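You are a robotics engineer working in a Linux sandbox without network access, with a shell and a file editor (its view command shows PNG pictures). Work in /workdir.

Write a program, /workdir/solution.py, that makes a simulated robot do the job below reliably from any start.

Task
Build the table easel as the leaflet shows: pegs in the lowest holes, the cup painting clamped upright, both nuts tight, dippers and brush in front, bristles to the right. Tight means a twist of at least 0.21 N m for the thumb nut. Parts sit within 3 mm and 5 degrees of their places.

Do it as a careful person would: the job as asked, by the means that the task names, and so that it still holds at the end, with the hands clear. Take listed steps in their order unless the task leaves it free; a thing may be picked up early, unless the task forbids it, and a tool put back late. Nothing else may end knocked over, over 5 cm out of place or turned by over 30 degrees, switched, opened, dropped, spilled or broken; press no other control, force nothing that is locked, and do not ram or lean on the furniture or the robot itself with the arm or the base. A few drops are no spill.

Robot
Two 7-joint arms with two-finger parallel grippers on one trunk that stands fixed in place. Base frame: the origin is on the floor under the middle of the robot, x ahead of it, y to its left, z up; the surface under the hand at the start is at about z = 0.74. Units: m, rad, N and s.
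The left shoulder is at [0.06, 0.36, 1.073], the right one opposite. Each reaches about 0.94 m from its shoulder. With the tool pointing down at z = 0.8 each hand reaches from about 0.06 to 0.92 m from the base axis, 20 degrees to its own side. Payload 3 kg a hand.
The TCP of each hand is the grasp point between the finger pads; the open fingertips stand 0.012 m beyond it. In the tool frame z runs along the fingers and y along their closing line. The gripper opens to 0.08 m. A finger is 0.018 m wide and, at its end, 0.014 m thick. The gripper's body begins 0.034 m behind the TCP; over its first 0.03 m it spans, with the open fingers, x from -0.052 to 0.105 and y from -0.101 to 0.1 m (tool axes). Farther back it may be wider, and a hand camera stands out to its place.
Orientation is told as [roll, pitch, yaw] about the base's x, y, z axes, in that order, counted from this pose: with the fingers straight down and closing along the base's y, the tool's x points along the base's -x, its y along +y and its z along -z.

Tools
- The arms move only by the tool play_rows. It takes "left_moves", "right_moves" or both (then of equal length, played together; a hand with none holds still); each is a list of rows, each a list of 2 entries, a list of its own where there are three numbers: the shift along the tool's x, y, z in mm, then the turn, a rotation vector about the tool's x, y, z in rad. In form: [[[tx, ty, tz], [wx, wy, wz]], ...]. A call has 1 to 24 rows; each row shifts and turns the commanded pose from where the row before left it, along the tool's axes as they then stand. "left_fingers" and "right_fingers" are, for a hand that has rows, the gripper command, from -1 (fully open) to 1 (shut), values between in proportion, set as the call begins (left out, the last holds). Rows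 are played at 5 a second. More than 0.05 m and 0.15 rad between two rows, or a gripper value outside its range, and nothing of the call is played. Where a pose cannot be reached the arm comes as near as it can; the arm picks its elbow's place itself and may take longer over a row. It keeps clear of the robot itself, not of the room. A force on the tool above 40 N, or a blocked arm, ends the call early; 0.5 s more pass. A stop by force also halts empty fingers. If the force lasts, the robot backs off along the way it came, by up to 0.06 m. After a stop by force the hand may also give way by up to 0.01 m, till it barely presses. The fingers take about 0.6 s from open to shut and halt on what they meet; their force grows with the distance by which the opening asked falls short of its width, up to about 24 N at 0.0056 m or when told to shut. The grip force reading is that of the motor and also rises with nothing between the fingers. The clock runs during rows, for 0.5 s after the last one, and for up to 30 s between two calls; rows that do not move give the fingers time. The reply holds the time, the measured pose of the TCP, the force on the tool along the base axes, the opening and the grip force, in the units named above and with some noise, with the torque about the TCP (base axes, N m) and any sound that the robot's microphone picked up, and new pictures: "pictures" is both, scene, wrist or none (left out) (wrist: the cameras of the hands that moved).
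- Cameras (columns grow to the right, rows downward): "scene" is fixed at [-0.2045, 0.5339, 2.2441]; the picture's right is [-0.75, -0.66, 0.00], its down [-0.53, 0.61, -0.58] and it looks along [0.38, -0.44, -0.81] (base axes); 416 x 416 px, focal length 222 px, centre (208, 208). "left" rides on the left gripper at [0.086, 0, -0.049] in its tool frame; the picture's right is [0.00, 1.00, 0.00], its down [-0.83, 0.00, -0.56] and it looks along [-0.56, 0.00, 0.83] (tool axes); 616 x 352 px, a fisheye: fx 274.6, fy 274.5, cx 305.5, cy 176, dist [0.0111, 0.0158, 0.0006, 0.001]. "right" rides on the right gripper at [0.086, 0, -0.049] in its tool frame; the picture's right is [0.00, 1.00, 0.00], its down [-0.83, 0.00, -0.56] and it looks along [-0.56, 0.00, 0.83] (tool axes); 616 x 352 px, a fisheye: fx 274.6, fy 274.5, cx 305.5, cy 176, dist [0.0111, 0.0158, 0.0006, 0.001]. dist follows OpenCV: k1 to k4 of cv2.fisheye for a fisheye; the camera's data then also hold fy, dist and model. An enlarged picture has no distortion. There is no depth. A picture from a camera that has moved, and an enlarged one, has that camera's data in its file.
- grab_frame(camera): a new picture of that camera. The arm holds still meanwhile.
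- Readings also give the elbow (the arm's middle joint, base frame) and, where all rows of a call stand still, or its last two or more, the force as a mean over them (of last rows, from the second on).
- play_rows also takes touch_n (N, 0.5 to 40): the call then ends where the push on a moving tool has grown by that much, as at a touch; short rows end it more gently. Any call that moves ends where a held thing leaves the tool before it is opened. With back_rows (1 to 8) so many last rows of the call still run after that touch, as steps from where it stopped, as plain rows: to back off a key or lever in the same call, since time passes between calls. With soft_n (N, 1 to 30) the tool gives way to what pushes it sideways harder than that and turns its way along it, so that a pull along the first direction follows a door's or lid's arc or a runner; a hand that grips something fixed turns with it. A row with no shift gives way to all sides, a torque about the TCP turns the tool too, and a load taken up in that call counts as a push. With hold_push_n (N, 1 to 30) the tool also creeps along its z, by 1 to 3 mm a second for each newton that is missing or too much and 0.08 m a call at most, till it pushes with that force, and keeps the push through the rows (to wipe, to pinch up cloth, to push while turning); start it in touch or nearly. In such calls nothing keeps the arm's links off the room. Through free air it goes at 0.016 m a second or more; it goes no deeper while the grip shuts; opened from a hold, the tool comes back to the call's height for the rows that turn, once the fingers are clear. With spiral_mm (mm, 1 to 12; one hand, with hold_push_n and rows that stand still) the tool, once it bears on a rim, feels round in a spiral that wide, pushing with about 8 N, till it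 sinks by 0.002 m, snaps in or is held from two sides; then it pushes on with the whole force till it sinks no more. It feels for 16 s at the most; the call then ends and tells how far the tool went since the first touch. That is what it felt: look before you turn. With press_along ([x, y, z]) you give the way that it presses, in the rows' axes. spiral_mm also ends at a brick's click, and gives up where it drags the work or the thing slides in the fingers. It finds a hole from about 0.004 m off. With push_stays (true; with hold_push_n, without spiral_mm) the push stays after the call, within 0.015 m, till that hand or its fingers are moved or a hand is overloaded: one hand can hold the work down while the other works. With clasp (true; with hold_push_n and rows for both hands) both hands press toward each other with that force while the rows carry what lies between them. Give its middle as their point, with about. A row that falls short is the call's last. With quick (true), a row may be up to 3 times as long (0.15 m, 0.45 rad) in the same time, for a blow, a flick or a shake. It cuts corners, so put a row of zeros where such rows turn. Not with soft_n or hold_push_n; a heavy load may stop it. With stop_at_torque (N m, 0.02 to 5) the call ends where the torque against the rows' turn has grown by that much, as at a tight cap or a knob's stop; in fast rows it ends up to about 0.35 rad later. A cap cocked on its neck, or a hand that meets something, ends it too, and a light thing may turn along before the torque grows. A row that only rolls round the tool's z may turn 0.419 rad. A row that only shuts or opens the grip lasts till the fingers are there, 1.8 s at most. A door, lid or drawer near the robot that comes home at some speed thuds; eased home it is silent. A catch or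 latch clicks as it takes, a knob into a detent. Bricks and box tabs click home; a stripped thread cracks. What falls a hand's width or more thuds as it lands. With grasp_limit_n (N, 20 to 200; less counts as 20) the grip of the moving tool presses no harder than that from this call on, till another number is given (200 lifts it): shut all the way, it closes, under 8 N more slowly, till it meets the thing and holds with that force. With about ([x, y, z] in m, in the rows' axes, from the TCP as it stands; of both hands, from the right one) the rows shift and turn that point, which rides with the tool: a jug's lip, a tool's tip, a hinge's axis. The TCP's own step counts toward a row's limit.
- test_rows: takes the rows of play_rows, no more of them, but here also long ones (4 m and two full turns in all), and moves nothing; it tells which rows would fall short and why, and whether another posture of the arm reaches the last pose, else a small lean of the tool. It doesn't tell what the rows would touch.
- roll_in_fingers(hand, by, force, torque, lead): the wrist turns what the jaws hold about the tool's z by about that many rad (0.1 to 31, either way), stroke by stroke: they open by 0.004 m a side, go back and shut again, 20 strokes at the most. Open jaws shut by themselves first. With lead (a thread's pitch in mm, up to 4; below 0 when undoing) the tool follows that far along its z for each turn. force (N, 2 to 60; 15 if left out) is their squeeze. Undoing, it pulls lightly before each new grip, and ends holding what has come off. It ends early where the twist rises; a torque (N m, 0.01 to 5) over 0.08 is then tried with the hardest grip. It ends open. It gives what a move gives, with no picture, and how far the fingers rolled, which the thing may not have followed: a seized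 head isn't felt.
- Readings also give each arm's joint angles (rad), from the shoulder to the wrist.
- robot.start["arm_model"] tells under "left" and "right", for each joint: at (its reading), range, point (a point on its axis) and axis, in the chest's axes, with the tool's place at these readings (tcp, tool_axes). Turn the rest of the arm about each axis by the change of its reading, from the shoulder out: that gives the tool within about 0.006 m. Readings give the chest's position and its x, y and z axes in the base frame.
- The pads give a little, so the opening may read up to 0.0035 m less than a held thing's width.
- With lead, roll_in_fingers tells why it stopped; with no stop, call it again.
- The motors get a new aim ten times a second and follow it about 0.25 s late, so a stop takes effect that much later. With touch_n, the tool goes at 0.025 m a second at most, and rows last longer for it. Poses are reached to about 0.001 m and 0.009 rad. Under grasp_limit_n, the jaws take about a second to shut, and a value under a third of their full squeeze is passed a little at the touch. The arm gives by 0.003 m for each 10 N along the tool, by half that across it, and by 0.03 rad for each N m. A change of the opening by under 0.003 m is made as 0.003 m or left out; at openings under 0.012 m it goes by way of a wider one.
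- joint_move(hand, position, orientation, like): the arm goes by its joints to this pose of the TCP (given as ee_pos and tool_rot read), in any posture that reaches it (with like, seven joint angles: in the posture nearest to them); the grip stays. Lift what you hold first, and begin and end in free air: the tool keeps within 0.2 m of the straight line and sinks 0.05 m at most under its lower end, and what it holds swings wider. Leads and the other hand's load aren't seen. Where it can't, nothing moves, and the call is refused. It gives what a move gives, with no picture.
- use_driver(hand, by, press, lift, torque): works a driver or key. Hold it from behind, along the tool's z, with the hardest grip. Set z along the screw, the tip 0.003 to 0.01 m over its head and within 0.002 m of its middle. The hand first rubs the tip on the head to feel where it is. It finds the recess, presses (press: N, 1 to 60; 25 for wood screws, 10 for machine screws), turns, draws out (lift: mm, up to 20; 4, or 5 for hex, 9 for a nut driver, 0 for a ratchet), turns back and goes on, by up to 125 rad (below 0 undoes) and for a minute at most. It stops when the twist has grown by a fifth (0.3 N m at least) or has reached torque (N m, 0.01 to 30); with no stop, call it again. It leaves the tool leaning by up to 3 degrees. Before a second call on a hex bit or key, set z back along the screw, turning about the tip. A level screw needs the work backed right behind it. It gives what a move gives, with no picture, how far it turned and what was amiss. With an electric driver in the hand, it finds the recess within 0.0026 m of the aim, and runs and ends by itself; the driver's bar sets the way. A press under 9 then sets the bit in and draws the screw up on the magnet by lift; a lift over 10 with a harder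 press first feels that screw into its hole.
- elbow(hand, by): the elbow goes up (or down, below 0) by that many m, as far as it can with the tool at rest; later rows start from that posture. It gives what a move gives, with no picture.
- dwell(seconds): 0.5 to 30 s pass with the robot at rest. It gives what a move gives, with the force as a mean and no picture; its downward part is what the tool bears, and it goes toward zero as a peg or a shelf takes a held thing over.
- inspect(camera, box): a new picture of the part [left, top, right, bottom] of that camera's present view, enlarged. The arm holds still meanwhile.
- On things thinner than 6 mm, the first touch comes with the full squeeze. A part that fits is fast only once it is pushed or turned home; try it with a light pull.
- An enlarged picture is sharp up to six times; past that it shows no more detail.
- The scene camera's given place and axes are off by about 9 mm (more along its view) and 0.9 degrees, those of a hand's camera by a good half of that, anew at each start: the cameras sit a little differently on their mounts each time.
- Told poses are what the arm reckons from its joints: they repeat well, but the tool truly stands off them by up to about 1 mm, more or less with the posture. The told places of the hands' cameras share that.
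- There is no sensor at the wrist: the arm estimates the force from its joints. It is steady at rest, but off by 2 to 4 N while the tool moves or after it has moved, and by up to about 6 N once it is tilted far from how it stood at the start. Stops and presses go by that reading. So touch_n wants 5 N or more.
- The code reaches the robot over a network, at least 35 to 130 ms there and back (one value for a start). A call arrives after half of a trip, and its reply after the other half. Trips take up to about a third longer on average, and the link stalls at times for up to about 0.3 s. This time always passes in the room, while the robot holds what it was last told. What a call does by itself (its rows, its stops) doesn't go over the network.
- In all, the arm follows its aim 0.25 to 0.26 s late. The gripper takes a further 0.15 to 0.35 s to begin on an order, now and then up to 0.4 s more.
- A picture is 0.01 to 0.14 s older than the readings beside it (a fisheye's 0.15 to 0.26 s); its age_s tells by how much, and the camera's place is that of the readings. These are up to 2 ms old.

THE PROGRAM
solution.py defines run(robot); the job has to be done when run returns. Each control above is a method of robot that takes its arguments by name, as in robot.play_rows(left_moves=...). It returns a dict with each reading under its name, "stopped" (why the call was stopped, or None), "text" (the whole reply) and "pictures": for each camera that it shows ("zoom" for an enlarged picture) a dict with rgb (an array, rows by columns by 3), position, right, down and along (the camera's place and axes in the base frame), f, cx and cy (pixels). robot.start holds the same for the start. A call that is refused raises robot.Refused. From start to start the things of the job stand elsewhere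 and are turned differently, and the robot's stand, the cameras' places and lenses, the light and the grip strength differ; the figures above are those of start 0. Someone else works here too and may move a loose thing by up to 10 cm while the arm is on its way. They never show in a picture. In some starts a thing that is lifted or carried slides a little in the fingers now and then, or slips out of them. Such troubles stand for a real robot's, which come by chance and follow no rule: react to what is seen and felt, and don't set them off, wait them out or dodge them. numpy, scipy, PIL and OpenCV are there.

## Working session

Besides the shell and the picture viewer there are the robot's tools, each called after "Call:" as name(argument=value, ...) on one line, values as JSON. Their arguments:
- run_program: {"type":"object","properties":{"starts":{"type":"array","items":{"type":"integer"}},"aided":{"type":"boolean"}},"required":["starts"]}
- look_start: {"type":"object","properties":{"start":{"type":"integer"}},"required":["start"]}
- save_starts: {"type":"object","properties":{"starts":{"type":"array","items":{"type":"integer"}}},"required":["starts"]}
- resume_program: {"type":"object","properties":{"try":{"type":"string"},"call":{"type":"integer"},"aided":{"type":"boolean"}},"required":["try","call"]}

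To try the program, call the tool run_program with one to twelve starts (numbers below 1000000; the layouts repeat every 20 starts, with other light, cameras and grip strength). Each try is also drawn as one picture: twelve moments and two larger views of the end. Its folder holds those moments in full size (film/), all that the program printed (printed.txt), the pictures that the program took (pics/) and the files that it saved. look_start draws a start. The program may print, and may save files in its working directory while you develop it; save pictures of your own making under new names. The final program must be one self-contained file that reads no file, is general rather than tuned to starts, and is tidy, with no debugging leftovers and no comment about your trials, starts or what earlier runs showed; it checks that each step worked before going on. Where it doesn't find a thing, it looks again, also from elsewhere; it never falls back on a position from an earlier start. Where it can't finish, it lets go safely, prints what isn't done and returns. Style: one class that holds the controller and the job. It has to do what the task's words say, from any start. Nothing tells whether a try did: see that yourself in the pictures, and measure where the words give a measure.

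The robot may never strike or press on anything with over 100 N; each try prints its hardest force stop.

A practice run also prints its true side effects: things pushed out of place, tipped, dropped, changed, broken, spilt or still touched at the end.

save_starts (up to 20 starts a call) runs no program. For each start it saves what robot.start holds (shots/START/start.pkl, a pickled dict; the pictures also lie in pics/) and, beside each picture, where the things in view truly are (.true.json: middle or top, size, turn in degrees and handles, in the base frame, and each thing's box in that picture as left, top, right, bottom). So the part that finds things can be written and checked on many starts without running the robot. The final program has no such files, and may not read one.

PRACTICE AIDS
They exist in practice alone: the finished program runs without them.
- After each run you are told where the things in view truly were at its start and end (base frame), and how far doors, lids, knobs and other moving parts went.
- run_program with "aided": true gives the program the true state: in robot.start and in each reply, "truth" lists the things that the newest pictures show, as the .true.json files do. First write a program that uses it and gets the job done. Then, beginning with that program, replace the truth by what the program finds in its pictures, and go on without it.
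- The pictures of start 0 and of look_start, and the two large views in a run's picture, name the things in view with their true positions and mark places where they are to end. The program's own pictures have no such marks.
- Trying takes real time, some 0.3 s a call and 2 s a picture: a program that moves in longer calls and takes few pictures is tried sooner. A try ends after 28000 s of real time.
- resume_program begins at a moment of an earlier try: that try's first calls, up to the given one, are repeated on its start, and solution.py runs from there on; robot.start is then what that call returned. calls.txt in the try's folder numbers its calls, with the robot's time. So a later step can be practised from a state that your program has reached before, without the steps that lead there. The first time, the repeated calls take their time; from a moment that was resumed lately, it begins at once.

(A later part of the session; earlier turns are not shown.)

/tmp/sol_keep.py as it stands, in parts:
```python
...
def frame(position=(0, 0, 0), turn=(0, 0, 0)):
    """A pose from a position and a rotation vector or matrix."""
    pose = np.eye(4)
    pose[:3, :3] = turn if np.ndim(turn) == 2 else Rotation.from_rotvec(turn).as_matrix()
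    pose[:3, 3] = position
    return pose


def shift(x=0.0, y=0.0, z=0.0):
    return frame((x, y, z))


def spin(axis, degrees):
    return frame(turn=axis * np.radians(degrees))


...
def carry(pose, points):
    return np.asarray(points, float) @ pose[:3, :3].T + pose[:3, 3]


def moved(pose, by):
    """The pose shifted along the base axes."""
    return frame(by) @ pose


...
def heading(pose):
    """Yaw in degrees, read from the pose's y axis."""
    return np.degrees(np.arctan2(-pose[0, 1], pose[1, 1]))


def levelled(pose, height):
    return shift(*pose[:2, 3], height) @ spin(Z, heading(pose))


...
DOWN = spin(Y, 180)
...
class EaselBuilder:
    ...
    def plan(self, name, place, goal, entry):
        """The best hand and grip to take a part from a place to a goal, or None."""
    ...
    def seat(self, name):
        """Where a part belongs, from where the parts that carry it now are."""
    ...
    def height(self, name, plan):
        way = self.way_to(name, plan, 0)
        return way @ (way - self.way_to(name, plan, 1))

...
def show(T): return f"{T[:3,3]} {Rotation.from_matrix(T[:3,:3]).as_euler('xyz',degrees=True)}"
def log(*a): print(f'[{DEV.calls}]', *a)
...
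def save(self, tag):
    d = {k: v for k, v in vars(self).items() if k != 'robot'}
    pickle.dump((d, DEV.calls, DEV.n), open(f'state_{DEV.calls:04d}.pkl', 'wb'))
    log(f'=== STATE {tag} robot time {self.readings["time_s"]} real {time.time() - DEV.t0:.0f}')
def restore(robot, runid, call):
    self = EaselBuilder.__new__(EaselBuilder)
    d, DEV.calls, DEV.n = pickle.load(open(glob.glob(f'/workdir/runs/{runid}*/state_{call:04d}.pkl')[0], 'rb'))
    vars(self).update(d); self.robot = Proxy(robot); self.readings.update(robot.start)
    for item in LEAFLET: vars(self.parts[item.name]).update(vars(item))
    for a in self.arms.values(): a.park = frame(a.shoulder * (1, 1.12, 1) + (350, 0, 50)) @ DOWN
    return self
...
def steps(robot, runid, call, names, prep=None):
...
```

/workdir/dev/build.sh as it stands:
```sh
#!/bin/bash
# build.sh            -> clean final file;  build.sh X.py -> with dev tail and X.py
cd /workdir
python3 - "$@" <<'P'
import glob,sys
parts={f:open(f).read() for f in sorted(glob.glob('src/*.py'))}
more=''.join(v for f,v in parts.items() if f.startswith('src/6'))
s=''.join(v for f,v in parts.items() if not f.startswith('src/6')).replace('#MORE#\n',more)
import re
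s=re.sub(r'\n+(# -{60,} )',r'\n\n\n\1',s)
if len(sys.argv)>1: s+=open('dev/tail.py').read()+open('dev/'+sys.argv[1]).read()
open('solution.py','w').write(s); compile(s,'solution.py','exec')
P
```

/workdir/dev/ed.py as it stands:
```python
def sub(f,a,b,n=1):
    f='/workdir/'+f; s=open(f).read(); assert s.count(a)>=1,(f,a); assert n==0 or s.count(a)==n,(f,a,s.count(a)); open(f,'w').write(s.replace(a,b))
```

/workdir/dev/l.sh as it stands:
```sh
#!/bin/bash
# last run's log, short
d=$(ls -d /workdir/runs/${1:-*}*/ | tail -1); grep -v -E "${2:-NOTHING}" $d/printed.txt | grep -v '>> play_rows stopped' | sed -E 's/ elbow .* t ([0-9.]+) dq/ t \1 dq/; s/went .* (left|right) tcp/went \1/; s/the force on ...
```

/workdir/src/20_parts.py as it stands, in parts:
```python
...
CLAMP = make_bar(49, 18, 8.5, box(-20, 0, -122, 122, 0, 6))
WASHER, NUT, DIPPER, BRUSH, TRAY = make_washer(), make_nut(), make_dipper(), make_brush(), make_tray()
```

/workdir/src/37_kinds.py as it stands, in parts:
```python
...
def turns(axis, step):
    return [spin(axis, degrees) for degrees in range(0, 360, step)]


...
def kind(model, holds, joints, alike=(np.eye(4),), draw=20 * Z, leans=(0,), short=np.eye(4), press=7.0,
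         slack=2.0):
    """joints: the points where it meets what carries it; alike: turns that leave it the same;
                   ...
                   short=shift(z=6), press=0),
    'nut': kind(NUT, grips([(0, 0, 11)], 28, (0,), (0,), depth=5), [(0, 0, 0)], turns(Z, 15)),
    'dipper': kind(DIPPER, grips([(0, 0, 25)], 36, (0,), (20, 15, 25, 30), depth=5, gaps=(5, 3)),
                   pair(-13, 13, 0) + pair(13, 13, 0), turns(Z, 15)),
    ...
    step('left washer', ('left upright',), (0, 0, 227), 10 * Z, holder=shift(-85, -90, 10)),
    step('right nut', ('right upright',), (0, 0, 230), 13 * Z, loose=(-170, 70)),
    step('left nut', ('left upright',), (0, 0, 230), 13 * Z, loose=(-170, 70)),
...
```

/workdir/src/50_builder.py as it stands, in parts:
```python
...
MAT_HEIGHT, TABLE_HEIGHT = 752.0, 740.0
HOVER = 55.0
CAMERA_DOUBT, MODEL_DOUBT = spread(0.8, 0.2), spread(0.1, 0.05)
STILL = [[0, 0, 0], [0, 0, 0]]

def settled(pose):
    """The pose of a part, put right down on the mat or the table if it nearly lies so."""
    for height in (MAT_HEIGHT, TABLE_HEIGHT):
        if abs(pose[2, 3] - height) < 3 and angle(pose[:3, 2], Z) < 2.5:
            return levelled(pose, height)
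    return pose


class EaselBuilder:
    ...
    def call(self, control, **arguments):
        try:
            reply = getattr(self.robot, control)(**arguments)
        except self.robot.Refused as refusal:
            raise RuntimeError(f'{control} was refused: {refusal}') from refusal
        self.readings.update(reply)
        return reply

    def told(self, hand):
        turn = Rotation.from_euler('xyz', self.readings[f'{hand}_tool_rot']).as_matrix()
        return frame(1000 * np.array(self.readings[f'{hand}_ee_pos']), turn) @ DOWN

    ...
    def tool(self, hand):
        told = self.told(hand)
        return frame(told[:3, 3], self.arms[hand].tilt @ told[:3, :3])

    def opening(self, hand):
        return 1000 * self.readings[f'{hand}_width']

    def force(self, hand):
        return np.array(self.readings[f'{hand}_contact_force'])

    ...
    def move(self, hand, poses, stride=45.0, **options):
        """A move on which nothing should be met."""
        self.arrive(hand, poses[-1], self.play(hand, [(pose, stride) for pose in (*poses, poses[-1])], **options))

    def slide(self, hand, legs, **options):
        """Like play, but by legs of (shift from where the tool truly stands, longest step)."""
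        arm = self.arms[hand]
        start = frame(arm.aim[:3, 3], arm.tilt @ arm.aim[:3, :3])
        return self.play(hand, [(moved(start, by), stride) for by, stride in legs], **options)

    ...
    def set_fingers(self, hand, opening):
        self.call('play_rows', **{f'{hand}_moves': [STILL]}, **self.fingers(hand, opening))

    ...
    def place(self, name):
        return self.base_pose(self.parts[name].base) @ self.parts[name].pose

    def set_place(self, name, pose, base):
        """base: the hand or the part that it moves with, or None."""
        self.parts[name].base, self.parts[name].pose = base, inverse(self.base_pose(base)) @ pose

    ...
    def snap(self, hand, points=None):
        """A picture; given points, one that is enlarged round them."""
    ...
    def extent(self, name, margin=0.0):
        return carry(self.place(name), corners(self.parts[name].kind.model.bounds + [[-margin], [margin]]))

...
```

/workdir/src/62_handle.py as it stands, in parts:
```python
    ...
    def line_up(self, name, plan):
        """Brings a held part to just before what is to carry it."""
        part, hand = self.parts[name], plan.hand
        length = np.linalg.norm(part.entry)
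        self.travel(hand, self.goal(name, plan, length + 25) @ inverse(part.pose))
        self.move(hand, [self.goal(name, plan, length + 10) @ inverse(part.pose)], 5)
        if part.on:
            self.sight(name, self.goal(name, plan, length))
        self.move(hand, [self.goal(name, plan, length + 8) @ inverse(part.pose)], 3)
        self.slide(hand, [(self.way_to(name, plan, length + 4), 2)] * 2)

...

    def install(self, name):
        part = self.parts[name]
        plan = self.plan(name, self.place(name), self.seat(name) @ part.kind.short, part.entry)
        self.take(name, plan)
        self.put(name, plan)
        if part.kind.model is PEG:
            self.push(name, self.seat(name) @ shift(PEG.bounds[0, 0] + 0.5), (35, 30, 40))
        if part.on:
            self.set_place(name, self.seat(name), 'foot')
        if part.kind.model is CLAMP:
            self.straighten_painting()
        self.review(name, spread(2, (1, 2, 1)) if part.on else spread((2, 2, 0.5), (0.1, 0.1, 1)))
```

```bash
cd /workdir; dev/l.sh 032 'obs .* upright' 330 | head -n 30; python3 dev/v.py 032 'range(68,68+len(glob.glob("runs/032*/v*.pkl")))' 4 470
```

```text
[365] TAKE right nut right 1.8 [ 707.58 -258.    768.  ] [ 0. -0. 45.] opening 40
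[366]    went right [ 708. -258.  823.] tw -9 lean 0.01 t 666.1 dq 0.03
[367]    fingers right 80.0 80.0 0.0 F [-1.1 -0.3  0.6]
[368]    fit v68 NUT score 0.82 n 127 change [-0.53 -0.52  2.88  0.27  0.78  0.  ]
[368]    obs right nut [ 708.73 -257.59  752.24] [ 0.1   0.32 45.  ]
[369]    play right {'right_fingers': 0.0} to [ 708.97 -257.47  798.24] err [-0.27  0.07  0.66] [-0.07  1.43  6.  ] F [-0.3  0.9 -0.6] w 40.0
[370]    play right {'touch_n': 7} to [ 708.81 -257.55  768.24] err [-0.31  0.15  0.86] [-0.07  1.43  6.  ] F [0.4 0.1 3. ] w 40.0
[371]    fingers right 0 27.5 22.8 F [0.1 0.3 2.9]
[372]    play right {} to [ 708.81 -257.55  788.24] err [-0.31  0.35  0.26] [-0.07  1.43  6.  ] F [-0.1 -0.7 -0.2] w 27.5
[375]    went right [ 756.  -73. 1042.] tw -39 lean 0.01 t 680.2 dq 0.02
[376]    play right {} to [ 756.21  -73.52 1025.86] err [-0.51  0.02  0.04] [-2.33  1.19  0.25] F [-1.1  1.8  0.8] w 27.5
[377]    fit v69 NUT score 0.83 n 86 change [-1.22 -0.53  1.66  0.03  0.02 -0.  ]
[377]    fit v69 UPRIGHT score 0.84 n 30 change [ 1.05  0.31  0.    0.09  0.6  -0.  ]
[377]    obs right nut [ 755.86  -73.63 1010.02] [ 0.12 -0.67 28.91]
[377]    gap [2.85 1.56 1.21] off [-1.31 -0.25 23.93]
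[378]    went left [ 756.  138. 1106.] tw -36 lean 0.65 t 683.8 dq 0.04
[379]    fit v70 NUT score 0.76 n 61 change [ 1.02  0.46 -0.1   0.03 -0.66  0.  ]
[379]    fit v70 UPRIGHT score 0.68 n 44 change [ 0.54 -0.39  0.    0.09  0.11  0.17]
[379]    obs right nut [ 756.26  -73.64 1010.04] [ 0.12 -0.86 28.9 ]
[379]    gap [0.5  0.53 0.95] off [-1.92 -0.41 23.94]
[380]    went left [ 506.   71. 1127.] tw 48 lean 0.04 t 687.2 dq 0.03
[381]    fit v71 NUT score 0.82 n 68 change [-1.07 -0.01 -0.52 -0.03  0.36 -0.  ]
[381]    fit v71 UPRIGHT score 0.70 n 45 change [-0.82 -0.37  0.   -0.02  0.06 -0.21]
[381]    obs right nut [ 755.9   -73.56 1010.09] [ 0.13 -0.76 28.91]
[381]    gap [0.42 0.37 0.88] off [-2.13 -0.19 23.99]
[382]    play right {} to [ 757.55  -72.1  1023.13] err [-0.55 -0.1   0.67] [-1.32  0.84  0.29] F [-0.8  0.3  0.3] w 27.5
[383]    slide right {} by [ 0.6   0.1  -4.67] left [-0.1  -0.2   0.33] F [0.7 1.4 0.9] w 27.5
[383] lined [ 757.7  -71.9 1018.8] [ 0.   -0.11 28.9 ] F [0.7 1.4 0.9] T [-0.19  0.02 -0.04] w 27.5 q7 -0.099 t 690.0
[383] === STATE lined robot time 690.0 real 33
[384]    slide right {'touch_n': 5} by [-0.03 -0.18 -9.67] left [ 0.17 -0.28  0.03] F [ 0.9  1.1 -0.8] w 27.5
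```

View /tmp/a.png

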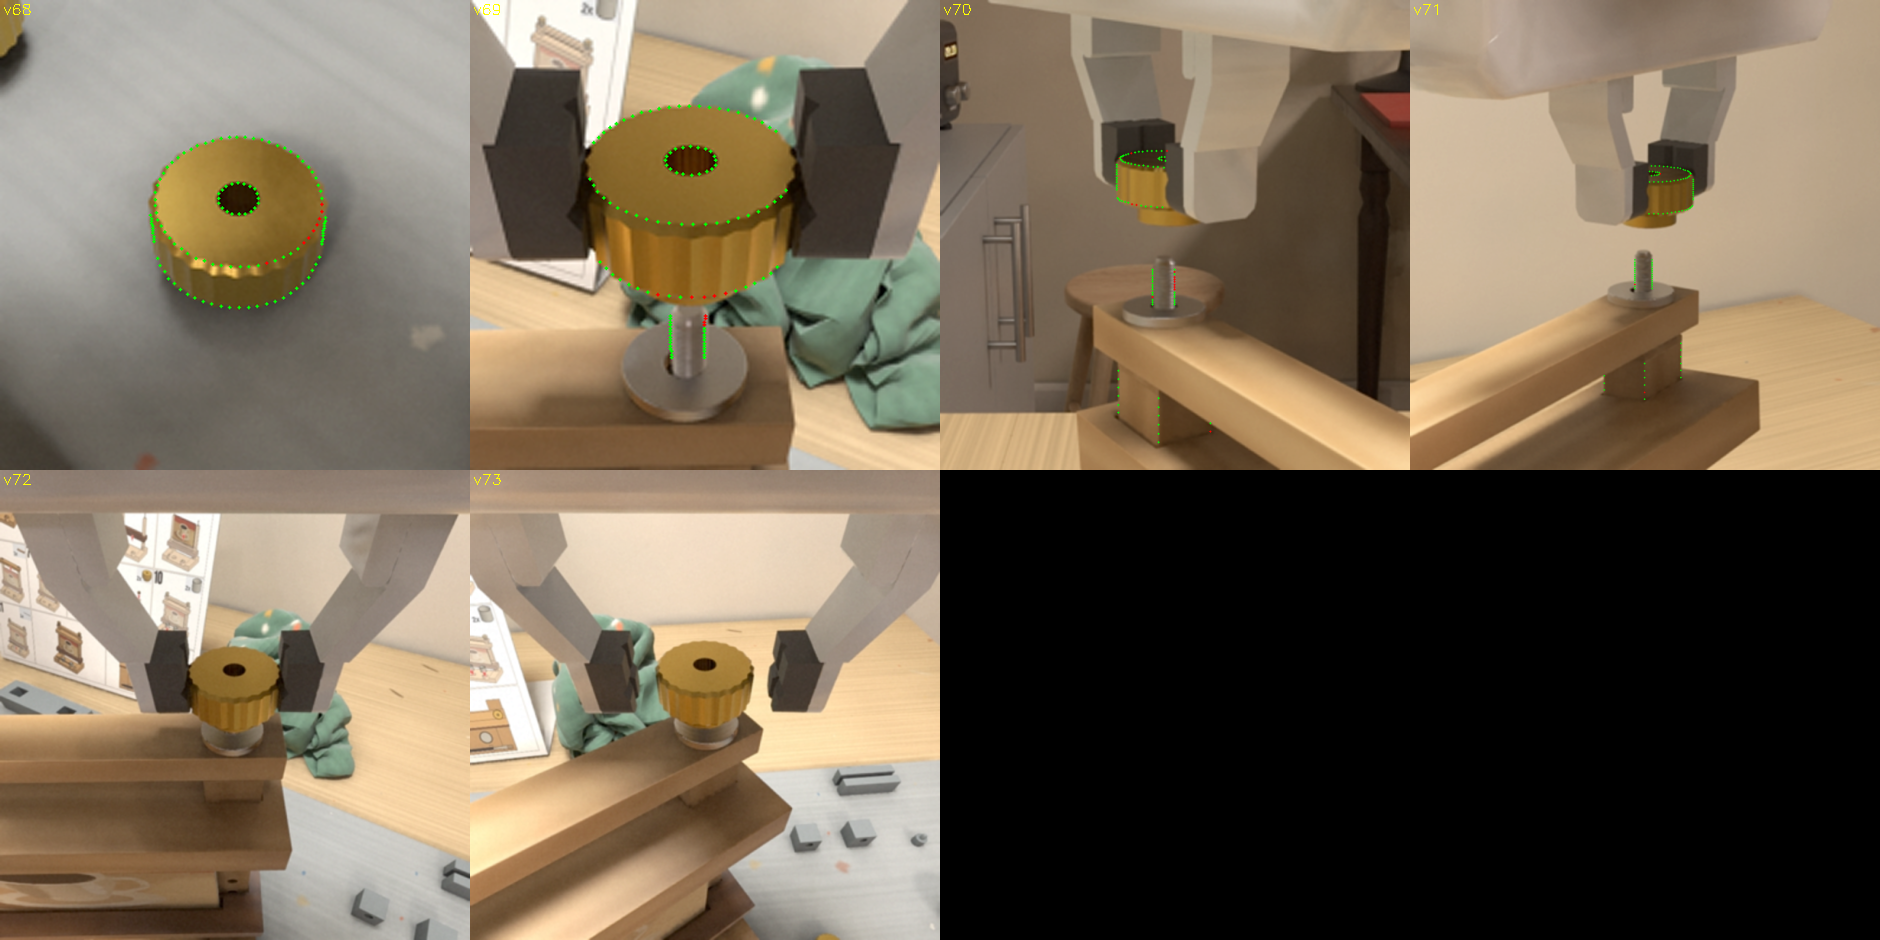

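```bash
cd /workdir; cat > dev/x.py <<'E'
def st(b,h,tag=''):
    log(tag,show(b.tool(h)@DOWN),'F',b.force(h),'T',np.array(b.readings[h+'_ft_torque']),'w',b.opening(h),'q7',b.readings[h+'_joint angles'][6],'t',b.readings['time_s'])
def run(robot):
    b=restore(robot,'032',387); n='right nut'; p=b.parts[n]; plan=b.plan_; h=plan.hand
    r=b.call('roll_in_fingers',hand=h,by=31,force=15,torque=0.3,lead=1); st(b,h,'rolled'); log('height',b.height(n,plan))
    print(r['text']); print({k:v for k,v in r.items() if k not in ('text','pictures') and not k.startswith(('left','right','chest'))})
    b.snap(h,b.extent(n,20))
    save(b,'rolled')
E
dev/build.sh x.py
```

```text
(no output)
```

Call:
resume_program(try="032_start3", call=387)

```text
start 3: the program ran to its end; ended at 797 s after 2 calls; force stops 0; side effects: none; picture: runs/033_start3/film.png
truly, at the start (base frame, m): easel foot middle [0.693, -0.003, 0.771], turned 88.0 degrees; easel upright middle [0.889, 0.367, 0.877], turned -91.0 degrees; ledge peg middle [0.808, -0.192, 0.768], turned -91.0 degrees; thick washer middle [0.806, -0.322, 0.763], turned -91.0 degrees; small steel dipper middle [0.721, -0.321, 0.767], turned -91.0 degrees; easel upright middle [0.887, 0.267, 0.877], turned -91.0 degrees; ledge peg middle [0.807, -0.252, 0.768], turned -91.0 degrees; thick washer middle [0.806, -0.382, 0.763], turned -91.0 degrees; small steel dipper middle [0.721, -0.381, 0.767], turned -91.0 degrees; dark easel ledge middle [0.599, 0.353, 0.76], turned -87.0 degrees; small cup painting middle [0.891, -0.293, 0.817], turned -91.0 degrees; easel clamp bar middle [0.745, 0.331, 0.761], turned 85.0 degrees; easel head rail middle [0.821, 0.303, 0.758], turned -91.0 degrees; black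 study brush middle [0.642, -0.28, 0.768], turned -91.0 degrees; thumb nut middle [0.706, -0.18, 0.76], turned 99.0 degrees; thumb nut middle [0.708, -0.258, 0.76], turned -137.0 degrees
truly, at the end (base frame, m): easel foot middle [0.68, -0.001, 0.771], turned -61.0 degrees; easel upright middle [0.663, 0.103, 0.878], turned 119.0 degrees; thick washer middle [0.757, -0.073, 0.985], turned -163.0 degrees; small steel dipper middle [0.721, -0.321, 0.767], turned -91.0 degrees; easel upright middle [0.758, -0.072, 0.878], turned -62.0 degrees; thick washer middle [0.661, 0.103, 0.985], turned -46.0 degrees; small steel dipper middle [0.721, -0.381, 0.767], turned -91.0 degrees; dark easel ledge middle [0.701, 0.011, 0.818], turned -61.0 degrees; small cup painting middle [0.694, 0.007, 0.876], turned -62.0 degrees; easel clamp bar middle [0.702, 0.011, 0.943], turned -62.0 degrees; easel head rail middle [0.709, 0.016, 0.977], turned 119.0 degrees; black study brush middle [0.642, -0.28, 0.768], turned -91.0 degrees; thumb nut middle [0.706, -0.18, 0.76], turned 99.0 degrees; thumb nut middle [0.757, -0.073, 0.996], turned 95.0 degrees; easel work board middle [0.77, 0.008, 0.76], turned -91.0 degrees; green painting t-shirt middle [1.062, 0.012, 0.784], its own corners (two of the hem, then the upper outer ends) [[0.968, 0.004, 0.743], [1.072, 0.031, 0.742], [0.981, -0.117, 0.752], [0.993, 0.072, 0.741]], the middle of its top edge [1.172, -0.02, 0.744], 12% lying open
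[388]    >> roll_in_fingers fingers rolled: 17.104
[388]    >> roll_in_fingers strokes: 6
[388] rolled [756.5 -72.8 998.6] [  0.84   0.48 -84.77] F [-0.5  0.9  0.3] T [-0.11  0.   -0.12] w 42.8 q7 1.815 t 796.6
[388] height -3.5172841537689035
time_s: 796.6
left_ee_pos: [0.5064, 0.0715, 1.127]
left_tool_rot: [-0.005, -0.712, -0.527]
left_contact_force: [0.5, -0.4, -0.5]
left_mean force: [0.53, -0.32, -0.48]
left_ft_torque: [0.0, -0.19, 0.23]
left_width: 0.08
left_grasp_force: 0.0
left_joint angles: [0.536, -0.326, 0.031, 2.564, -0.073, 0.192, 0.108]
left_elbow: [0.039, 0.37, 1.3988]
right_ee_pos: [0.7565, -0.0728, 0.9986]
right_tool_rot: [0.01, 0.014, -1.49]
right_contact_force: [-0.5, 0.9, 0.3]
right_mean force: [-0.18, 0.69, -0.5]
right_ft_torque: [-0.11, 0.0, -0.12]
right_width: 0.0428
right_grasp_force: 0.0
right_joint angles: [0.51, 0.74, -0.185, 1.171, 0.143, 1.227, 1.815]
right_elbow: [0.3059, -0.2401, 1.252]
chest position: [-0.0001, 0.0, 1.073]
chest axes: [[1.0, 0.0, 0.0], [0.0, 1.0, 0.0], [0.0, 0.0, 1.0]]
fingers rolled: 17.104
strokes: 6
{'stopped': None, 'time_s': 796.6, 'fingers rolled': 17.104, 'strokes': 6}
[389] === STATE rolled robot time 796.6 real 327
```

```bash
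cd /workdir; cat > dev/x.py <<'E'
def st(b,h,tag=''):
    log(tag,show(b.tool(h)@DOWN),'F',b.force(h),'T',np.array(b.readings[h+'_ft_torque']),'w',b.opening(h),'q7',b.readings[h+'_joint angles'][6],'t',b.readings['time_s'])
def run(robot):
    b=restore(robot,'033',389); n='right nut'; p=b.parts[n]; plan=b.plan_; h=plan.hand
    b.arms[h].aim=b.told(h)
    b.slide(h,[(6*Z,3)]*2); st(b,h,'up')
    for i in range(2):
        r=b.call('roll_in_fingers',hand=h,by=10,force=15,torque=0.3,lead=1); st(b,h,'rolled'); log('height',b.height(n,plan))
        print({k:v for k,v in r.items() if k not in ('text','pictures') and not k.startswith(('left','right','chest'))})
        b.snap(h,b.extent(n,20))
        save(b,'rolled')
E
dev/build.sh x.py
```

```text
(no output)
```

Call:
resume_program(try="033_start3", call=389)

```text
start 3: the program ran to its end; ended at 862 s after 5 calls; force stops 0; side effects: none; picture: runs/034_start3/film.png
truly, at the start (base frame, m): easel foot middle [0.693, -0.003, 0.771], turned 88.0 degrees; easel upright middle [0.889, 0.367, 0.877], turned -91.0 degrees; ledge peg middle [0.808, -0.192, 0.768], turned -91.0 degrees; thick washer middle [0.806, -0.322, 0.763], turned -91.0 degrees; small steel dipper middle [0.721, -0.321, 0.767], turned -91.0 degrees; easel upright middle [0.887, 0.267, 0.877], turned -91.0 degrees; ledge peg middle [0.807, -0.252, 0.768], turned -91.0 degrees; thick washer middle [0.806, -0.382, 0.763], turned -91.0 degrees; small steel dipper middle [0.721, -0.381, 0.767], turned -91.0 degrees; dark easel ledge middle [0.599, 0.353, 0.76], turned -87.0 degrees; small cup painting middle [0.891, -0.293, 0.817], turned -91.0 degrees; easel clamp bar middle [0.745, 0.331, 0.761], turned 85.0 degrees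; easel head rail middle [0.821, 0.303, 0.758], turned -91.0 degrees; black study brush middle [0.642, -0.28, 0.768], turned -91.0 degrees; thumb nut middle [0.706, -0.18, 0.76], turned 99.0 degrees; thumb nut middle [0.708, -0.258, 0.76], turned -137.0 degrees
truly, at the end (base frame, m): easel foot middle [0.68, -0.001, 0.771], turned -62.0 degrees; easel upright middle [0.663, 0.103, 0.878], turned 118.0 degrees; thick washer middle [0.757, -0.074, 0.984], turned -163.0 degrees; small steel dipper middle [0.721, -0.321, 0.767], turned -91.0 degrees; easel upright middle [0.757, -0.073, 0.878], turned -62.0 degrees; thick washer middle [0.662, 0.103, 0.985], turned -47.0 degrees; small steel dipper middle [0.721, -0.381, 0.767], turned -91.0 degrees; dark easel ledge middle [0.701, 0.01, 0.818], turned -62.0 degrees; small cup painting middle [0.692, 0.006, 0.876], turned -62.0 degrees; easel clamp bar middle [0.702, 0.011, 0.943], turned -62.0 degrees; easel head rail middle [0.709, 0.015, 0.977], turned 118.0 degrees; black study brush middle [0.642, -0.28, 0.768], turned -91.0 degrees; thumb nut middle [0.706, -0.18, 0.76], turned 99.0 degrees; thumb nut middle [0.757, -0.073, 0.994], turned -159.0 degrees; easel work board middle [0.77, 0.008, 0.76], turned -91.0 degrees; green painting t-shirt middle [1.062, 0.012, 0.784], its own corners (two of the hem, then the upper outer ends) [[0.968, 0.004, 0.743], [1.072, 0.031, 0.742], [0.981, -0.117, 0.752], [0.993, 0.072, 0.741]], the middle of its top edge [1.172, -0.02, 0.744], 12% lying open
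[390]    slide right {} by [0. 0. 6.] left [ 0.1 -0.2 -0.1] F [-1.1  1.4 -0.2] w 42.8
[390] up [ 756.5  -72.6 1004.7] [  0.84   0.48 -84.83] F [-1.1  1.4 -0.2] T [-0.11  0.06 -0.12] w 42.8 q7 1.817 t 798.1
[391]    >> roll_in_fingers fingers rolled: 10.001
[391]    >> roll_in_fingers strokes: 5
[391] rolled [756.5 -74.6 999.9] [-0.63 -1.77 61.8 ] F [-0.1  0.6  0. ] T [ 0.03 -0.01  0.07] w 42.5 q7 -0.614 t 846.9
[391] height -2.2060356609445515
{'stopped': None, 'time_s': 846.9, 'fingers rolled': 10.001, 'strokes': 5}
[392] === STATE rolled robot time 846.9 real 308
[393]    >> roll_in_fingers fingers rolled: 0.838
[393]    >> roll_in_fingers strokes: 2
[393]    >> roll_in_fingers stopped: the twist at the wrist rose to the torque asked for
[393]    STOP the twist at the wrist rose to the torque asked for
[393] rolled [756.8 -73.9 999.7] [-0.91 -1.98 64.33] F [-0.5  3.1  0.8] T [-0.34  0.27 -0.13] w 43.0 q7 -0.656 t 862.3
[393] height -2.4063417269867364
{'stopped': 'the twist at the wrist rose to the torque asked for', 'time_s': 862.3, 'fingers rolled': 0.838, 'strokes': 2}
[394] === STATE rolled robot time 862.3 real 354
```

```bash
cd /workdir; cat > dev/x.py <<'E'
def st(b,h,tag=''):
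    log(tag,show(b.tool(h)@DOWN),'F',b.force(h),'T',np.array(b.readings[h+'_ft_torque']),'w',b.opening(h),'t',b.readings['time_s'])
def nut(b):
    r=b.call('grab_frame',camera='right')
    t=r['truth']; t=t['things'] if isinstance(t,dict) else t
    log([x for x in t if (x['name']=='thumb nut' and x['centre'][2]>.9)],[(x['centre'],x['yaw']) for x in t if x['name'] in('easel head rail',)])
def run(robot):
    b=restore(robot,'034',394); n='right nut'; p=b.parts[n]; plan=b.plan_; h=plan.hand
    b.arms[h].aim=b.told(h)
    b.slide(h,[(3*Z,3)]*2); st(b,h,'up'); nut(b)
    b.set_fingers(h,0); b.call('dwell',seconds=0.5); st(b,h,'grip')
    for i in range(8):
        b.call('play_rows',right_moves=[[[0,0,0],[0,0,0.0175]],STILL,STILL]); st(b,h,f'turn {i}')
        if i%2: nut(b)
    b.set_fingers(h,42); st(b,h,'open'); nut(b)
    for tq in (0.4,0.5,0.7):
        r=b.call('roll_in_fingers',hand=h,by=1.5,force=15,torque=tq,lead=1); st(b,h,f'rolled {tq}'); nut(b)
E
dev/build.sh x.py
```

```text
(no output)
```

Call:
resume_program(try="034_start3", call=394, aided=true)

```text
start 3: the program ran to its end; ended at 915 s after 24 calls; force stops 0; side effects: none; picture: runs/035_start3/film.png
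truly, at the start (base frame, m): easel foot middle [0.693, -0.003, 0.771], turned 88.0 degrees; easel upright middle [0.889, 0.367, 0.877], turned -91.0 degrees; ledge peg middle [0.808, -0.192, 0.768], turned -91.0 degrees; thick washer middle [0.806, -0.322, 0.763], turned -91.0 degrees; small steel dipper middle [0.721, -0.321, 0.767], turned -91.0 degrees; easel upright middle [0.887, 0.267, 0.877], turned -91.0 degrees; ledge peg middle [0.807, -0.252, 0.768], turned -91.0 degrees; thick washer middle [0.806, -0.382, 0.763], turned -91.0 degrees; small steel dipper middle [0.721, -0.381, 0.767], turned -91.0 degrees; dark easel ledge middle [0.599, 0.353, 0.76], turned -87.0 degrees; small cup painting middle [0.891, -0.293, 0.817], turned -91.0 degrees; easel clamp bar middle [0.745, 0.331, 0.761], turned 85.0 degrees; easel head rail middle [0.821, 0.303, 0.758], turned -91.0 degrees; black study brush middle [0.642, -0.28, 0.768], turned -91.0 degrees; thumb nut middle [0.706, -0.18, 0.76], turned 99.0 degrees; thumb nut middle [0.708, -0.258, 0.76], turned -137.0 degrees
truly, at the end (base frame, m): easel foot middle [0.68, -0.001, 0.771], turned -62.0 degrees; easel upright middle [0.663, 0.103, 0.878], turned 118.0 degrees; thick washer middle [0.756, -0.074, 0.984], turned -163.0 degrees; small steel dipper middle [0.721, -0.321, 0.767], turned -91.0 degrees; easel upright middle [0.757, -0.073, 0.878], turned -62.0 degrees; thick washer middle [0.662, 0.103, 0.985], turned -47.0 degrees; small steel dipper middle [0.72, -0.381, 0.767], turned -91.0 degrees; dark easel ledge middle [0.701, 0.01, 0.818], turned -62.0 degrees; small cup painting middle [0.691, 0.005, 0.876], turned -62.0 degrees; easel clamp bar middle [0.702, 0.011, 0.943], turned -62.0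 degrees; easel head rail middle [0.709, 0.015, 0.977], turned 118.0 degrees; black study brush middle [0.642, -0.28, 0.768], turned -91.0 degrees; thumb nut middle [0.706, -0.18, 0.76], turned 99.0 degrees; thumb nut middle [0.756, -0.074, 0.994], turned -163.0 degrees; easel work board middle [0.77, 0.008, 0.76], turned -91.0 degrees; green painting t-shirt middle [1.062, 0.012, 0.784], its own corners (two of the hem, then the upper outer ends) [[0.968, 0.004, 0.743], [1.072, 0.031, 0.742], [0.981, -0.117, 0.752], [0.993, 0.072, 0.741]], the middle of its top edge [1.172, -0.02, 0.744], 12% lying open
, 'centre': [0.757, -0.073, 0.994], 'size': [0.028, 0.028, 0.016], 'yaw': -162.0, 'tilt': 0, 'foot_top_z': [0.986, 1.002]}] [([0.711, 0.016, 0.977], 117.0)]
[405] turn 4 [ 756.9  -73.5 1002.8] [-0.8  -1.9  60.14] F [1.  2.6 0. ] T [-0.39  0.25  0.18] w 26.700000000000003 t 872.7
[406] turn 5 [ 756.9  -73.5 1002.8] [-0.69 -1.79 59.  ] F [1.2 2.4 0.2] T [-0.39  0.26  0.14] w 27.0 t 873.9
[407] [{'name': 'thumb nut', 'centre': [0.757, -0.073, 0.994], 'size': [0.028, 0.028, 0.016], 'yaw': -163.0, 'tilt': 0, 'foot_top_z': [0.986, 1.002]}] [([0.711, 0.016, 0.977], 117.0)]
[408] turn 6 [ 756.9  -73.5 1002.8] [-0.81 -2.31 58.03] F [0.7 0.7 0. ] T [-0.24  0.22  0.12] w 27.0 t 875.2
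[409] turn 7 [ 756.9  -73.5 1002.8] [-0.69 -2.32 56.88] F [ 1.1  0.8 -0.5] T [-0.26  0.23  0.02] w 27.0 t 876.4
[410] [{'name': 'thumb nut', 'centre': [0.757, -0.073, 0.994], 'size': [0.028, 0.028, 0.016], 'yaw': -163.0, 'tilt': 0, 'foot_top_z': [0.986, 1.002]}] [([0.711, 0.016, 0.977], 117.0)]
[411]    fingers right 42 42.0 0.0 F [ 0.4  1.  -0.5]
[411] open [ 756.9  -73.5 1002.7] [-0.69 -2.32 56.42] F [ 0.4  1.  -0.5] T [-0.23  0.15 -0.2 ] w 42.0 t 877.6
[412] [{'name': 'thumb nut', 'centre': [0.757, -0.073, 0.994], 'size': [0.028, 0.028, 0.016], 'yaw': -162.0, 'tilt': 0, 'foot_top_z': [0.986, 1.002]}] [([0.711, 0.016, 0.977], 118.0)]
[413]    >> roll_in_fingers fingers rolled: 1.501
[413]    >> roll_in_fingers strokes: 2
[413] rolled 0.4 [ 756.6  -74.1 1002.4] [  1.89  -1.09 -29.31] F [-0.3  1.3 -0.3] T [-0.2   0.11 -0.02] w 43.0 t 886.5
[414] [{'name': 'thumb nut', 'centre': [0.757, -0.073, 0.994], 'size': [0.028, 0.028, 0.016], 'yaw': -163.0, 'tilt': 0, 'foot_top_z': [0.986, 1.002]}] [([0.71, 0.016, 0.977], 118.0)]
[415]    >> roll_in_fingers fingers rolled: 1.501
[415]    >> roll_in_fingers strokes: 2
[415] rolled 0.5 [ 755.9  -72.7 1001.7] [  2.48   0.11 -55.49] F [-1.   0.8  1.5] T [-0.14 -0.06 -0.05] w 42.0 t 900.8
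[416] [{'name': 'thumb nut', 'centre': [0.756, -0.073, 0.994], 'size': [0.028, 0.028, 0.016], 'yaw': -163.0, 'tilt': 1, 'foot_top_z': [0.986, 1.002]}] [([0.71, 0.015, 0.977], 118.0)]
[417]    >> roll_in_fingers fingers rolled: 1.501
[417]    >> roll_in_fingers strokes: 2
[417] rolled 0.7 [ 755.8  -73.2 1001.3] [  2.36   0.87 -81.27] F [-0.3  1.8  0.8] T [-0.32  0.07 -0.23] w 42.3 t 914.9
[418] [{'name': 'thumb nut', 'centre': [0.756, -0.074, 0.994], 'size': [0.028, 0.028, 0.016], 'yaw': -163.0, 'tilt': 1, 'foot_top_z': [0.986, 1.002]}] [([0.709, 0.015, 0.977], 118.0)]
```

```bash
cd /workdir; dev/l.sh 035 'truth' 330 | head -n 60
```

```text
[395]    slide right {} by [0. 0. 3.] left [-0.1 -0.1 -0.3] F [-0.6  3.   1.1] w 43.0
[395] up [ 756.8  -73.8 1003. ] [-0.91 -1.98 64.38] F [-0.6  3.   1.1] T [-0.4  0.2 -0.1] w 43.0 t 863.6
[396] [{'name': 'thumb nut', 'centre': [0.757, -0.073, 0.994], 'size': [0.028, 0.028, 0.016], 'yaw': -159.0, 'tilt': 0, 'foot_top_z': [0.986, 1.002]}] [([0.709, 0.015, 0.977], 118.0)]
[397]    fingers right 0 26.700000000000003 22.7 F [-0.6  3.   1.2]
[398] grip [ 756.7  -73.8 1002.8] [-0.91 -1.98 64.33] F [-0.9  3.   1.3] T [-0.39  0.18 -0.1 ] w 26.700000000000003 t 866.5
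[399] turn 0 [ 756.7  -73.7 1002.8] [-0.91 -1.99 63.7 ] F [-1.2  2.8  1.8] T [-0.33  0.17  0.1 ] w 26.700000000000003 t 867.7
[400] turn 1 [ 756.8  -73.6 1002.8] [-0.91 -1.99 62.95] F [0.1 3.2 1.1] T [-0.38  0.25  0.23] w 26.700000000000003 t 868.9
[401] [{'name': 'thumb nut', 'centre': [0.757, -0.073, 0.994], 'size': [0.028, 0.028, 0.016], 'yaw': -160.0, 'tilt': 0, 'foot_top_z': [0.986, 1.002]}] [([0.711, 0.016, 0.977], 117.0)]
[402] turn 2 [ 756.8  -73.6 1002.8] [-0.8  -1.89 61.69] F [0.3 2.5 1. ] T [-0.32  0.19  0.23] w 26.700000000000003 t 870.2
[403] turn 3 [ 756.9  -73.5 1002.8] [-0.8  -1.89 61.12] F [0.5 2.5 0.5] T [-0.33  0.2   0.24] w 26.700000000000003 t 871.4
[404] [{'name': 'thumb nut', 'centre': [0.757, -0.073, 0.994], 'size': [0.028, 0.028, 0.016], 'yaw': -162.0, 'tilt': 0, 'foot_top_z': [0.986, 1.002]}] [([0.711, 0.016, 0.977], 117.0)]
[405] turn 4 [ 756.9  -73.5 1002.8] [-0.8  -1.9  60.14] F [1.  2.6 0. ] T [-0.39  0.25  0.18] w 26.700000000000003 t 872.7
[406] turn 5 [ 756.9  -73.5 1002.8] [-0.69 -1.79 59.  ] F [1.2 2.4 0.2] T [-0.39  0.26  0.14] w 27.0 t 873.9
[407] [{'name': 'thumb nut', 'centre': [0.757, -0.073, 0.994], 'size': [0.028, 0.028, 0.016], 'yaw': -163.0, 'tilt': 0, 'foot_top_z': [0.986, 1.002]}] [([0.711, 0.016, 0.977], 117.0)]
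[408] turn 6 [ 756.9  -73.5 1002.8] [-0.81 -2.31 58.03] F [0.7 0.7 0. ] T [-0.24  0.22  0.12] w 27.0 t 875.2
[409] turn 7 [ 756.9  -73.5 1002.8] [-0.69 -2.32 56.88] F [ 1.1  0.8 -0.5] T [-0.26  0.23  0.02] w 27.0 t 876.4
[410] [{'name': 'thumb nut', 'centre': [0.757, -0.073, 0.994], 'size': [0.028, 0.028, 0.016], 'yaw': -163.0, 'tilt': 0, 'foot_top_z': [0.986, 1.002]}] [([0.711, 0.016, 0.977], 117.0)]
[411]    fingers right 42 42.0 0.0 F [ 0.4  1.  -0.5]
[411] open [ 756.9  -73.5 1002.7] [-0.69 -2.32 56.42] F [ 0.4  1.  -0.5] T [-0.23  0.15 -0.2 ] w 42.0 t 877.6
[412] [{'name': 'thumb nut', 'centre': [0.757, -0.073, 0.994], 'size': [0.028, 0.028, 0.016], 'yaw': -162.0, 'tilt': 0, 'foot_top_z': [0.986, 1.002]}] [([0.711, 0.016, 0.977], 118.0)]
[413]    >> roll_in_fingers fingers rolled: 1.501
[413]    >> roll_in_fingers strokes: 2
[413] rolled 0.4 [ 756.6  -74.1 1002.4] [  1.89  -1.09 -29.31] F [-0.3  1.3 -0.3] T [-0.2   0.11 -0.02] w 43.0 t 886.5
[414] [{'name': 'thumb nut', 'centre': [0.757, -0.073, 0.994], 'size': [0.028, 0.028, 0.016], 'yaw': -163.0, 'tilt': 0, 'foot_top_z': [0.986, 1.002]}] [([0.71, 0.016, 0.977], 118.0)]
[415]    >> roll_in_fingers fingers rolled: 1.501
[415]    >> roll_in_fingers strokes: 2
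[415] rolled 0.5 [ 755.9  -72.7 1001.7] [  2.48   0.11 -55.49] F [-1.   0.8  1.5] T [-0.14 -0.06 -0.05] w 42.0 t 900.8
[416] [{'name': 'thumb nut', 'centre': [0.756, -0.073, 0.994], 'size': [0.028, 0.028, 0.016], 'yaw': -163.0, 'tilt': 1, 'foot_top_z': [0.986, 1.002]}] [([0.71, 0.015, 0.977], 118.0)]
[417]    >> roll_in_fingers fingers rolled: 1.501
[417]    >> roll_in_fingers strokes: 2
[417] rolled 0.7 [ 755.8  -73.2 1001.3] [  2.36   0.87 -81.27] F [-0.3  1.8  0.8] T [-0.32  0.07 -0.23] w 42.3 t 914.9
[418] [{'name': 'thumb nut', 'centre': [0.756, -0.074, 0.994], 'size': [0.028, 0.028, 0.016], 'yaw': -163.0, 'tilt': 1, 'foot_top_z': [0.986, 1.002]}] [([0.709, 0.015, 0.977], 118.0)]
```

```bash
cd /workdir; python3 - <<'E'
exec(open('/workdir/dev/ed.py').read())
sub('src/37_kinds.py',"depth=5), [(0, 0, 0)], turns(Z, 15)),\n    'dipper'","depth=5), [(0, 0, 0)], turns(Z, 15),\n                short=shift(z=6), slack=3),\n    'dipper'")
sub('src/37_kinds.py',"(0, 0, 230), 13 * Z","(0, 0, 230), 7 * Z",2)
sub('src/50_builder.py',"HOVER = 55.0\n","HOVER = 55.0\nNUT_TORQUE = 0.29\n")
sub('src/62_handle.py',"    def install(self, name):",'''    def tighten(self, name, hand):
        """Runs a nut down its stud. The hand sinks and strays a little as it rolls, so it is set right between the calls."""
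        arm, start, rolled = self.arms[hand], self.place(name), 0.0
        while rolled < 70:
            nut = start @ shift(z=-min(rolled / (2 * np.pi), 6))
            self.move(hand, [levelled(self.tool(hand) @ DOWN, 0) @ shift() @ DOWN], 5)
        raise RuntimeError(f'the {name} does not get tight')

    def install(self, name):''')
s=open('src/62_handle.py').read()
i=s.index("    def tighten(");j=s.index("    def install(")
s=s[:i]+'''    def tighten(self, name, hand):
        """Runs a nut down its stud. The hand sinks and strays a little as it rolls, so it is set right between the calls."""
        arm, start, rolled = self.arms[hand], self.place(name), 0.0
        while rolled < 70:
            over = carry(start, (19 - min(rolled / (2 * np.pi), 6)) * Z)
            self.move(hand, [frame(over) @ spin(Z, heading(self.tool(hand))) @ DOWN], 5)
            reply = self.call('roll_in_fingers', hand=hand, by=17, force=15, lead=1,
                              torque=NUT_TORQUE if rolled < 50 else 0.85 * NUT_TORQUE)
            rolled, arm.aim = rolled + reply['fingers rolled'], self.told(hand)
            if reply['stopped']:
                break
        self.move(hand, [moved(self.tool(hand), 35 * Z)], 10)
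        if 'torque asked' not in (reply['stopped'] or ''):
            raise RuntimeError(f'the {name} does not get tight')

'''+s[j:]
s=s.replace("        if part.on:\n            self.set_place(name, self.seat(name), 'foot')\n        if part.kind.model is CLAMP:","        if part.kind.model is NUT:\n            self.tighten(name, plan.hand)\n        if part.on:\n            self.set_place(name, self.seat(name), 'foot')\n        if part.kind.model is CLAMP:")
open('src/62_handle.py','w').write(s)
E
cat > dev/x.py <<'E'
def prep(b):
    for k in ('right nut','left nut','right dipper','left dipper'): b.set_place(k,settled(b.place(k)),None)
def run(robot):
    steps(robot,'030',365,['right dipper','left dipper','brush'],prep)
E
dev/build.sh x.py
```

```text
(no output)
```

Call:
resume_program(try="030_start3", call=365)

```text
start 3: the program ran to its end; ended at 771 s after 75 calls; force stops 0; side effects: none; picture: runs/036_start3/film.png
truly, at the start (base frame, m): easel foot middle [0.693, -0.003, 0.771], turned 88.0 degrees; easel upright middle [0.889, 0.367, 0.877], turned -91.0 degrees; ledge peg middle [0.808, -0.192, 0.768], turned -91.0 degrees; thick washer middle [0.806, -0.322, 0.763], turned -91.0 degrees; small steel dipper middle [0.721, -0.321, 0.767], turned -91.0 degrees; easel upright middle [0.887, 0.267, 0.877], turned -91.0 degrees; ledge peg middle [0.807, -0.252, 0.768], turned -91.0 degrees; thick washer middle [0.806, -0.382, 0.763], turned -91.0 degrees; small steel dipper middle [0.721, -0.381, 0.767], turned -91.0 degrees; dark easel ledge middle [0.599, 0.353, 0.76], turned -87.0 degrees; small cup painting middle [0.891, -0.293, 0.817], turned -91.0 degrees; easel clamp bar middle [0.745, 0.331, 0.761], turned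 85.0 degrees; easel head rail middle [0.821, 0.303, 0.758], turned -91.0 degrees; black study brush middle [0.642, -0.28, 0.768], turned -91.0 degrees; thumb nut middle [0.706, -0.18, 0.76], turned 99.0 degrees; thumb nut middle [0.708, -0.258, 0.76], turned -137.0 degrees
truly, at the end (base frame, m): easel foot middle [0.681, 0.0, 0.771], turned -61.0 degrees; easel upright middle [0.663, 0.103, 0.878], turned 119.0 degrees; thick washer middle [0.757, -0.072, 0.985], turned -152.0 degrees; small steel dipper middle [0.635, 0.021, 0.773], turned -47.0 degrees; easel upright middle [0.758, -0.072, 0.878], turned -61.0 degrees; thick washer middle [0.661, 0.103, 0.985], turned -46.0 degrees; small steel dipper middle [0.673, -0.049, 0.773], turned -31.0 degrees; dark easel ledge middle [0.701, 0.01, 0.818], turned -61.0 degrees; small cup painting middle [0.694, 0.007, 0.876], turned -61.0 degrees; easel clamp bar middle [0.702, 0.011, 0.943], turned -61.0 degrees; easel head rail middle [0.71, 0.015, 0.977], turned 119.0 degrees; black study brush middle [0.622, -0.034, 0.79], turned -62.0 degrees; thumb nut middle [0.706, -0.18, 0.76], turned 99.0 degrees; thumb nut middle [0.708, -0.258, 0.76], turned -137.0 degrees; easel work board middle [0.77, 0.008, 0.76], turned -91.0 degrees
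8 BRUSH score 0.71 n 101 change [-0.35 -2.37 -2.66 -0.21  0.   -0.47]
[426]    fit v78 FOOT score 0.81 n 170 change [-0.4  -0.28 -1.75 -0.    0.12 -0.15]
[426]    obs brush [622.84 -33.27 807.53] [-0.87 -0.01 28.24]
[426]    obs foot [680.88  -0.98 753.04] [-0.13 -0.06 28.83]
[426]    gap [0.54 0.75 0.45] off [ 0.64 -0.42 16.06]
[428]    went [(606, 57, 1092), (572, 182, 1020)] left tcp [572. 182. 995.] tw -17 lean 0.39 elbow [ 143.  337. 1388.] side -8 q [ 0.29  0.01 -0.03  2.33  0.64  0.68 -1.53] t 754.6 dq 0.03
[429]    fit v79 BRUSH score 0.65 n 114 change [-0.14 -1.81 -0.47 -0.04  0.02 -0.11]
[429]    fit v79 FOOT score 0.88 n 159 change [-0.57 -0.44 -0.91  0.06  0.22 -0.12]
[429]    obs brush [623.17 -33.94 807.65] [-0.9  -0.02 28.18]
[429]    obs foot [680.82  -1.2  752.95] [-0.12 -0.04 28.76]
[429]    gap [0.4  0.58 0.41] off [ 0.74 -1.08 16.24]
[430]    play right {} to [621.72 -38.29 810.4 ] err [ 0.68 -0.11  0.1 ] [ 2.4  -1.74  2.02] F [0.  2.2 0.7] w 7.7
[431]    slide right {} by [-0.66  0.1  -4.05] left [-0.56  0.4   0.05] F [-1.8  2.5  1.7] w 7.7
[432]    slide right {'touch_n': 6} by [-0.54  0.39 -8.95] left [-0.44  0.49 -0.05] F [0.6 1.8 1.8] w 7.7
[433]    >> play_rows stopped in row 6 (right hand): the force on the tool changed by as much as was asked; the commanded pose now lies on the row's line, as far along as the tool got
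[433]    STOP stopped in row 6 (right hand): the force on the tool changed by as much as was asked; the commanded pose now lies on the row's line, as far along as the tool got
[433]    slide right {'touch_n': 7.0} by [-0.44  0.48 -4.15] left [ 0.26 -0.42 -3.55] F [0.6 1.3 2.1] w 7.7
[434]    fingers right 19 18.700000000000003 0.0 F [0.9 1.5 2. ]
[435]    slide right {} by [ 0.21 -0.37 30.65] left [ 0.21 -0.17 -0.35] F [-1.5  2.2 -0.4] w 18.7
[435]    gap [2.73 2.4  2.99] off [ 0. -0.  0.]
[438]    went [(561, -73, 870), (608, -195, 945)] right tcp [ 675. -176.  945.] tw 46 lean 0.19 elbow [ 260. -316. 1328.] side -3 q [ 0.18  0.42  0.07  1.83  0.21  0.9  -1.7 ] t 769.3 dq 0.04
[439]    fingers right 80.0 79.5 0.0 F [-0.8 -0.1  0.5]
[440]    fit v80 BRUSH score 0.81 n 164 change [ 0.96  3.52 -3.81 -0.23 -0.46 -0.29]
[440]    fit v80 FOOT score 0.91 n 512 change [0.06 3.2  0.09 0.28 0.07 0.33]
[440]    obs brush [622.52 -32.49 789.98] [-0.53  0.02 28.45]
[440]    obs foot [680.5   -0.4  753.38] [-0.02  0.06 28.91]
[440]   off seat [ 0.69 -0.07 -1.96 -0.51 -0.04 -0.46]
[440] === STATE brush robot time 770.9 real 137
```

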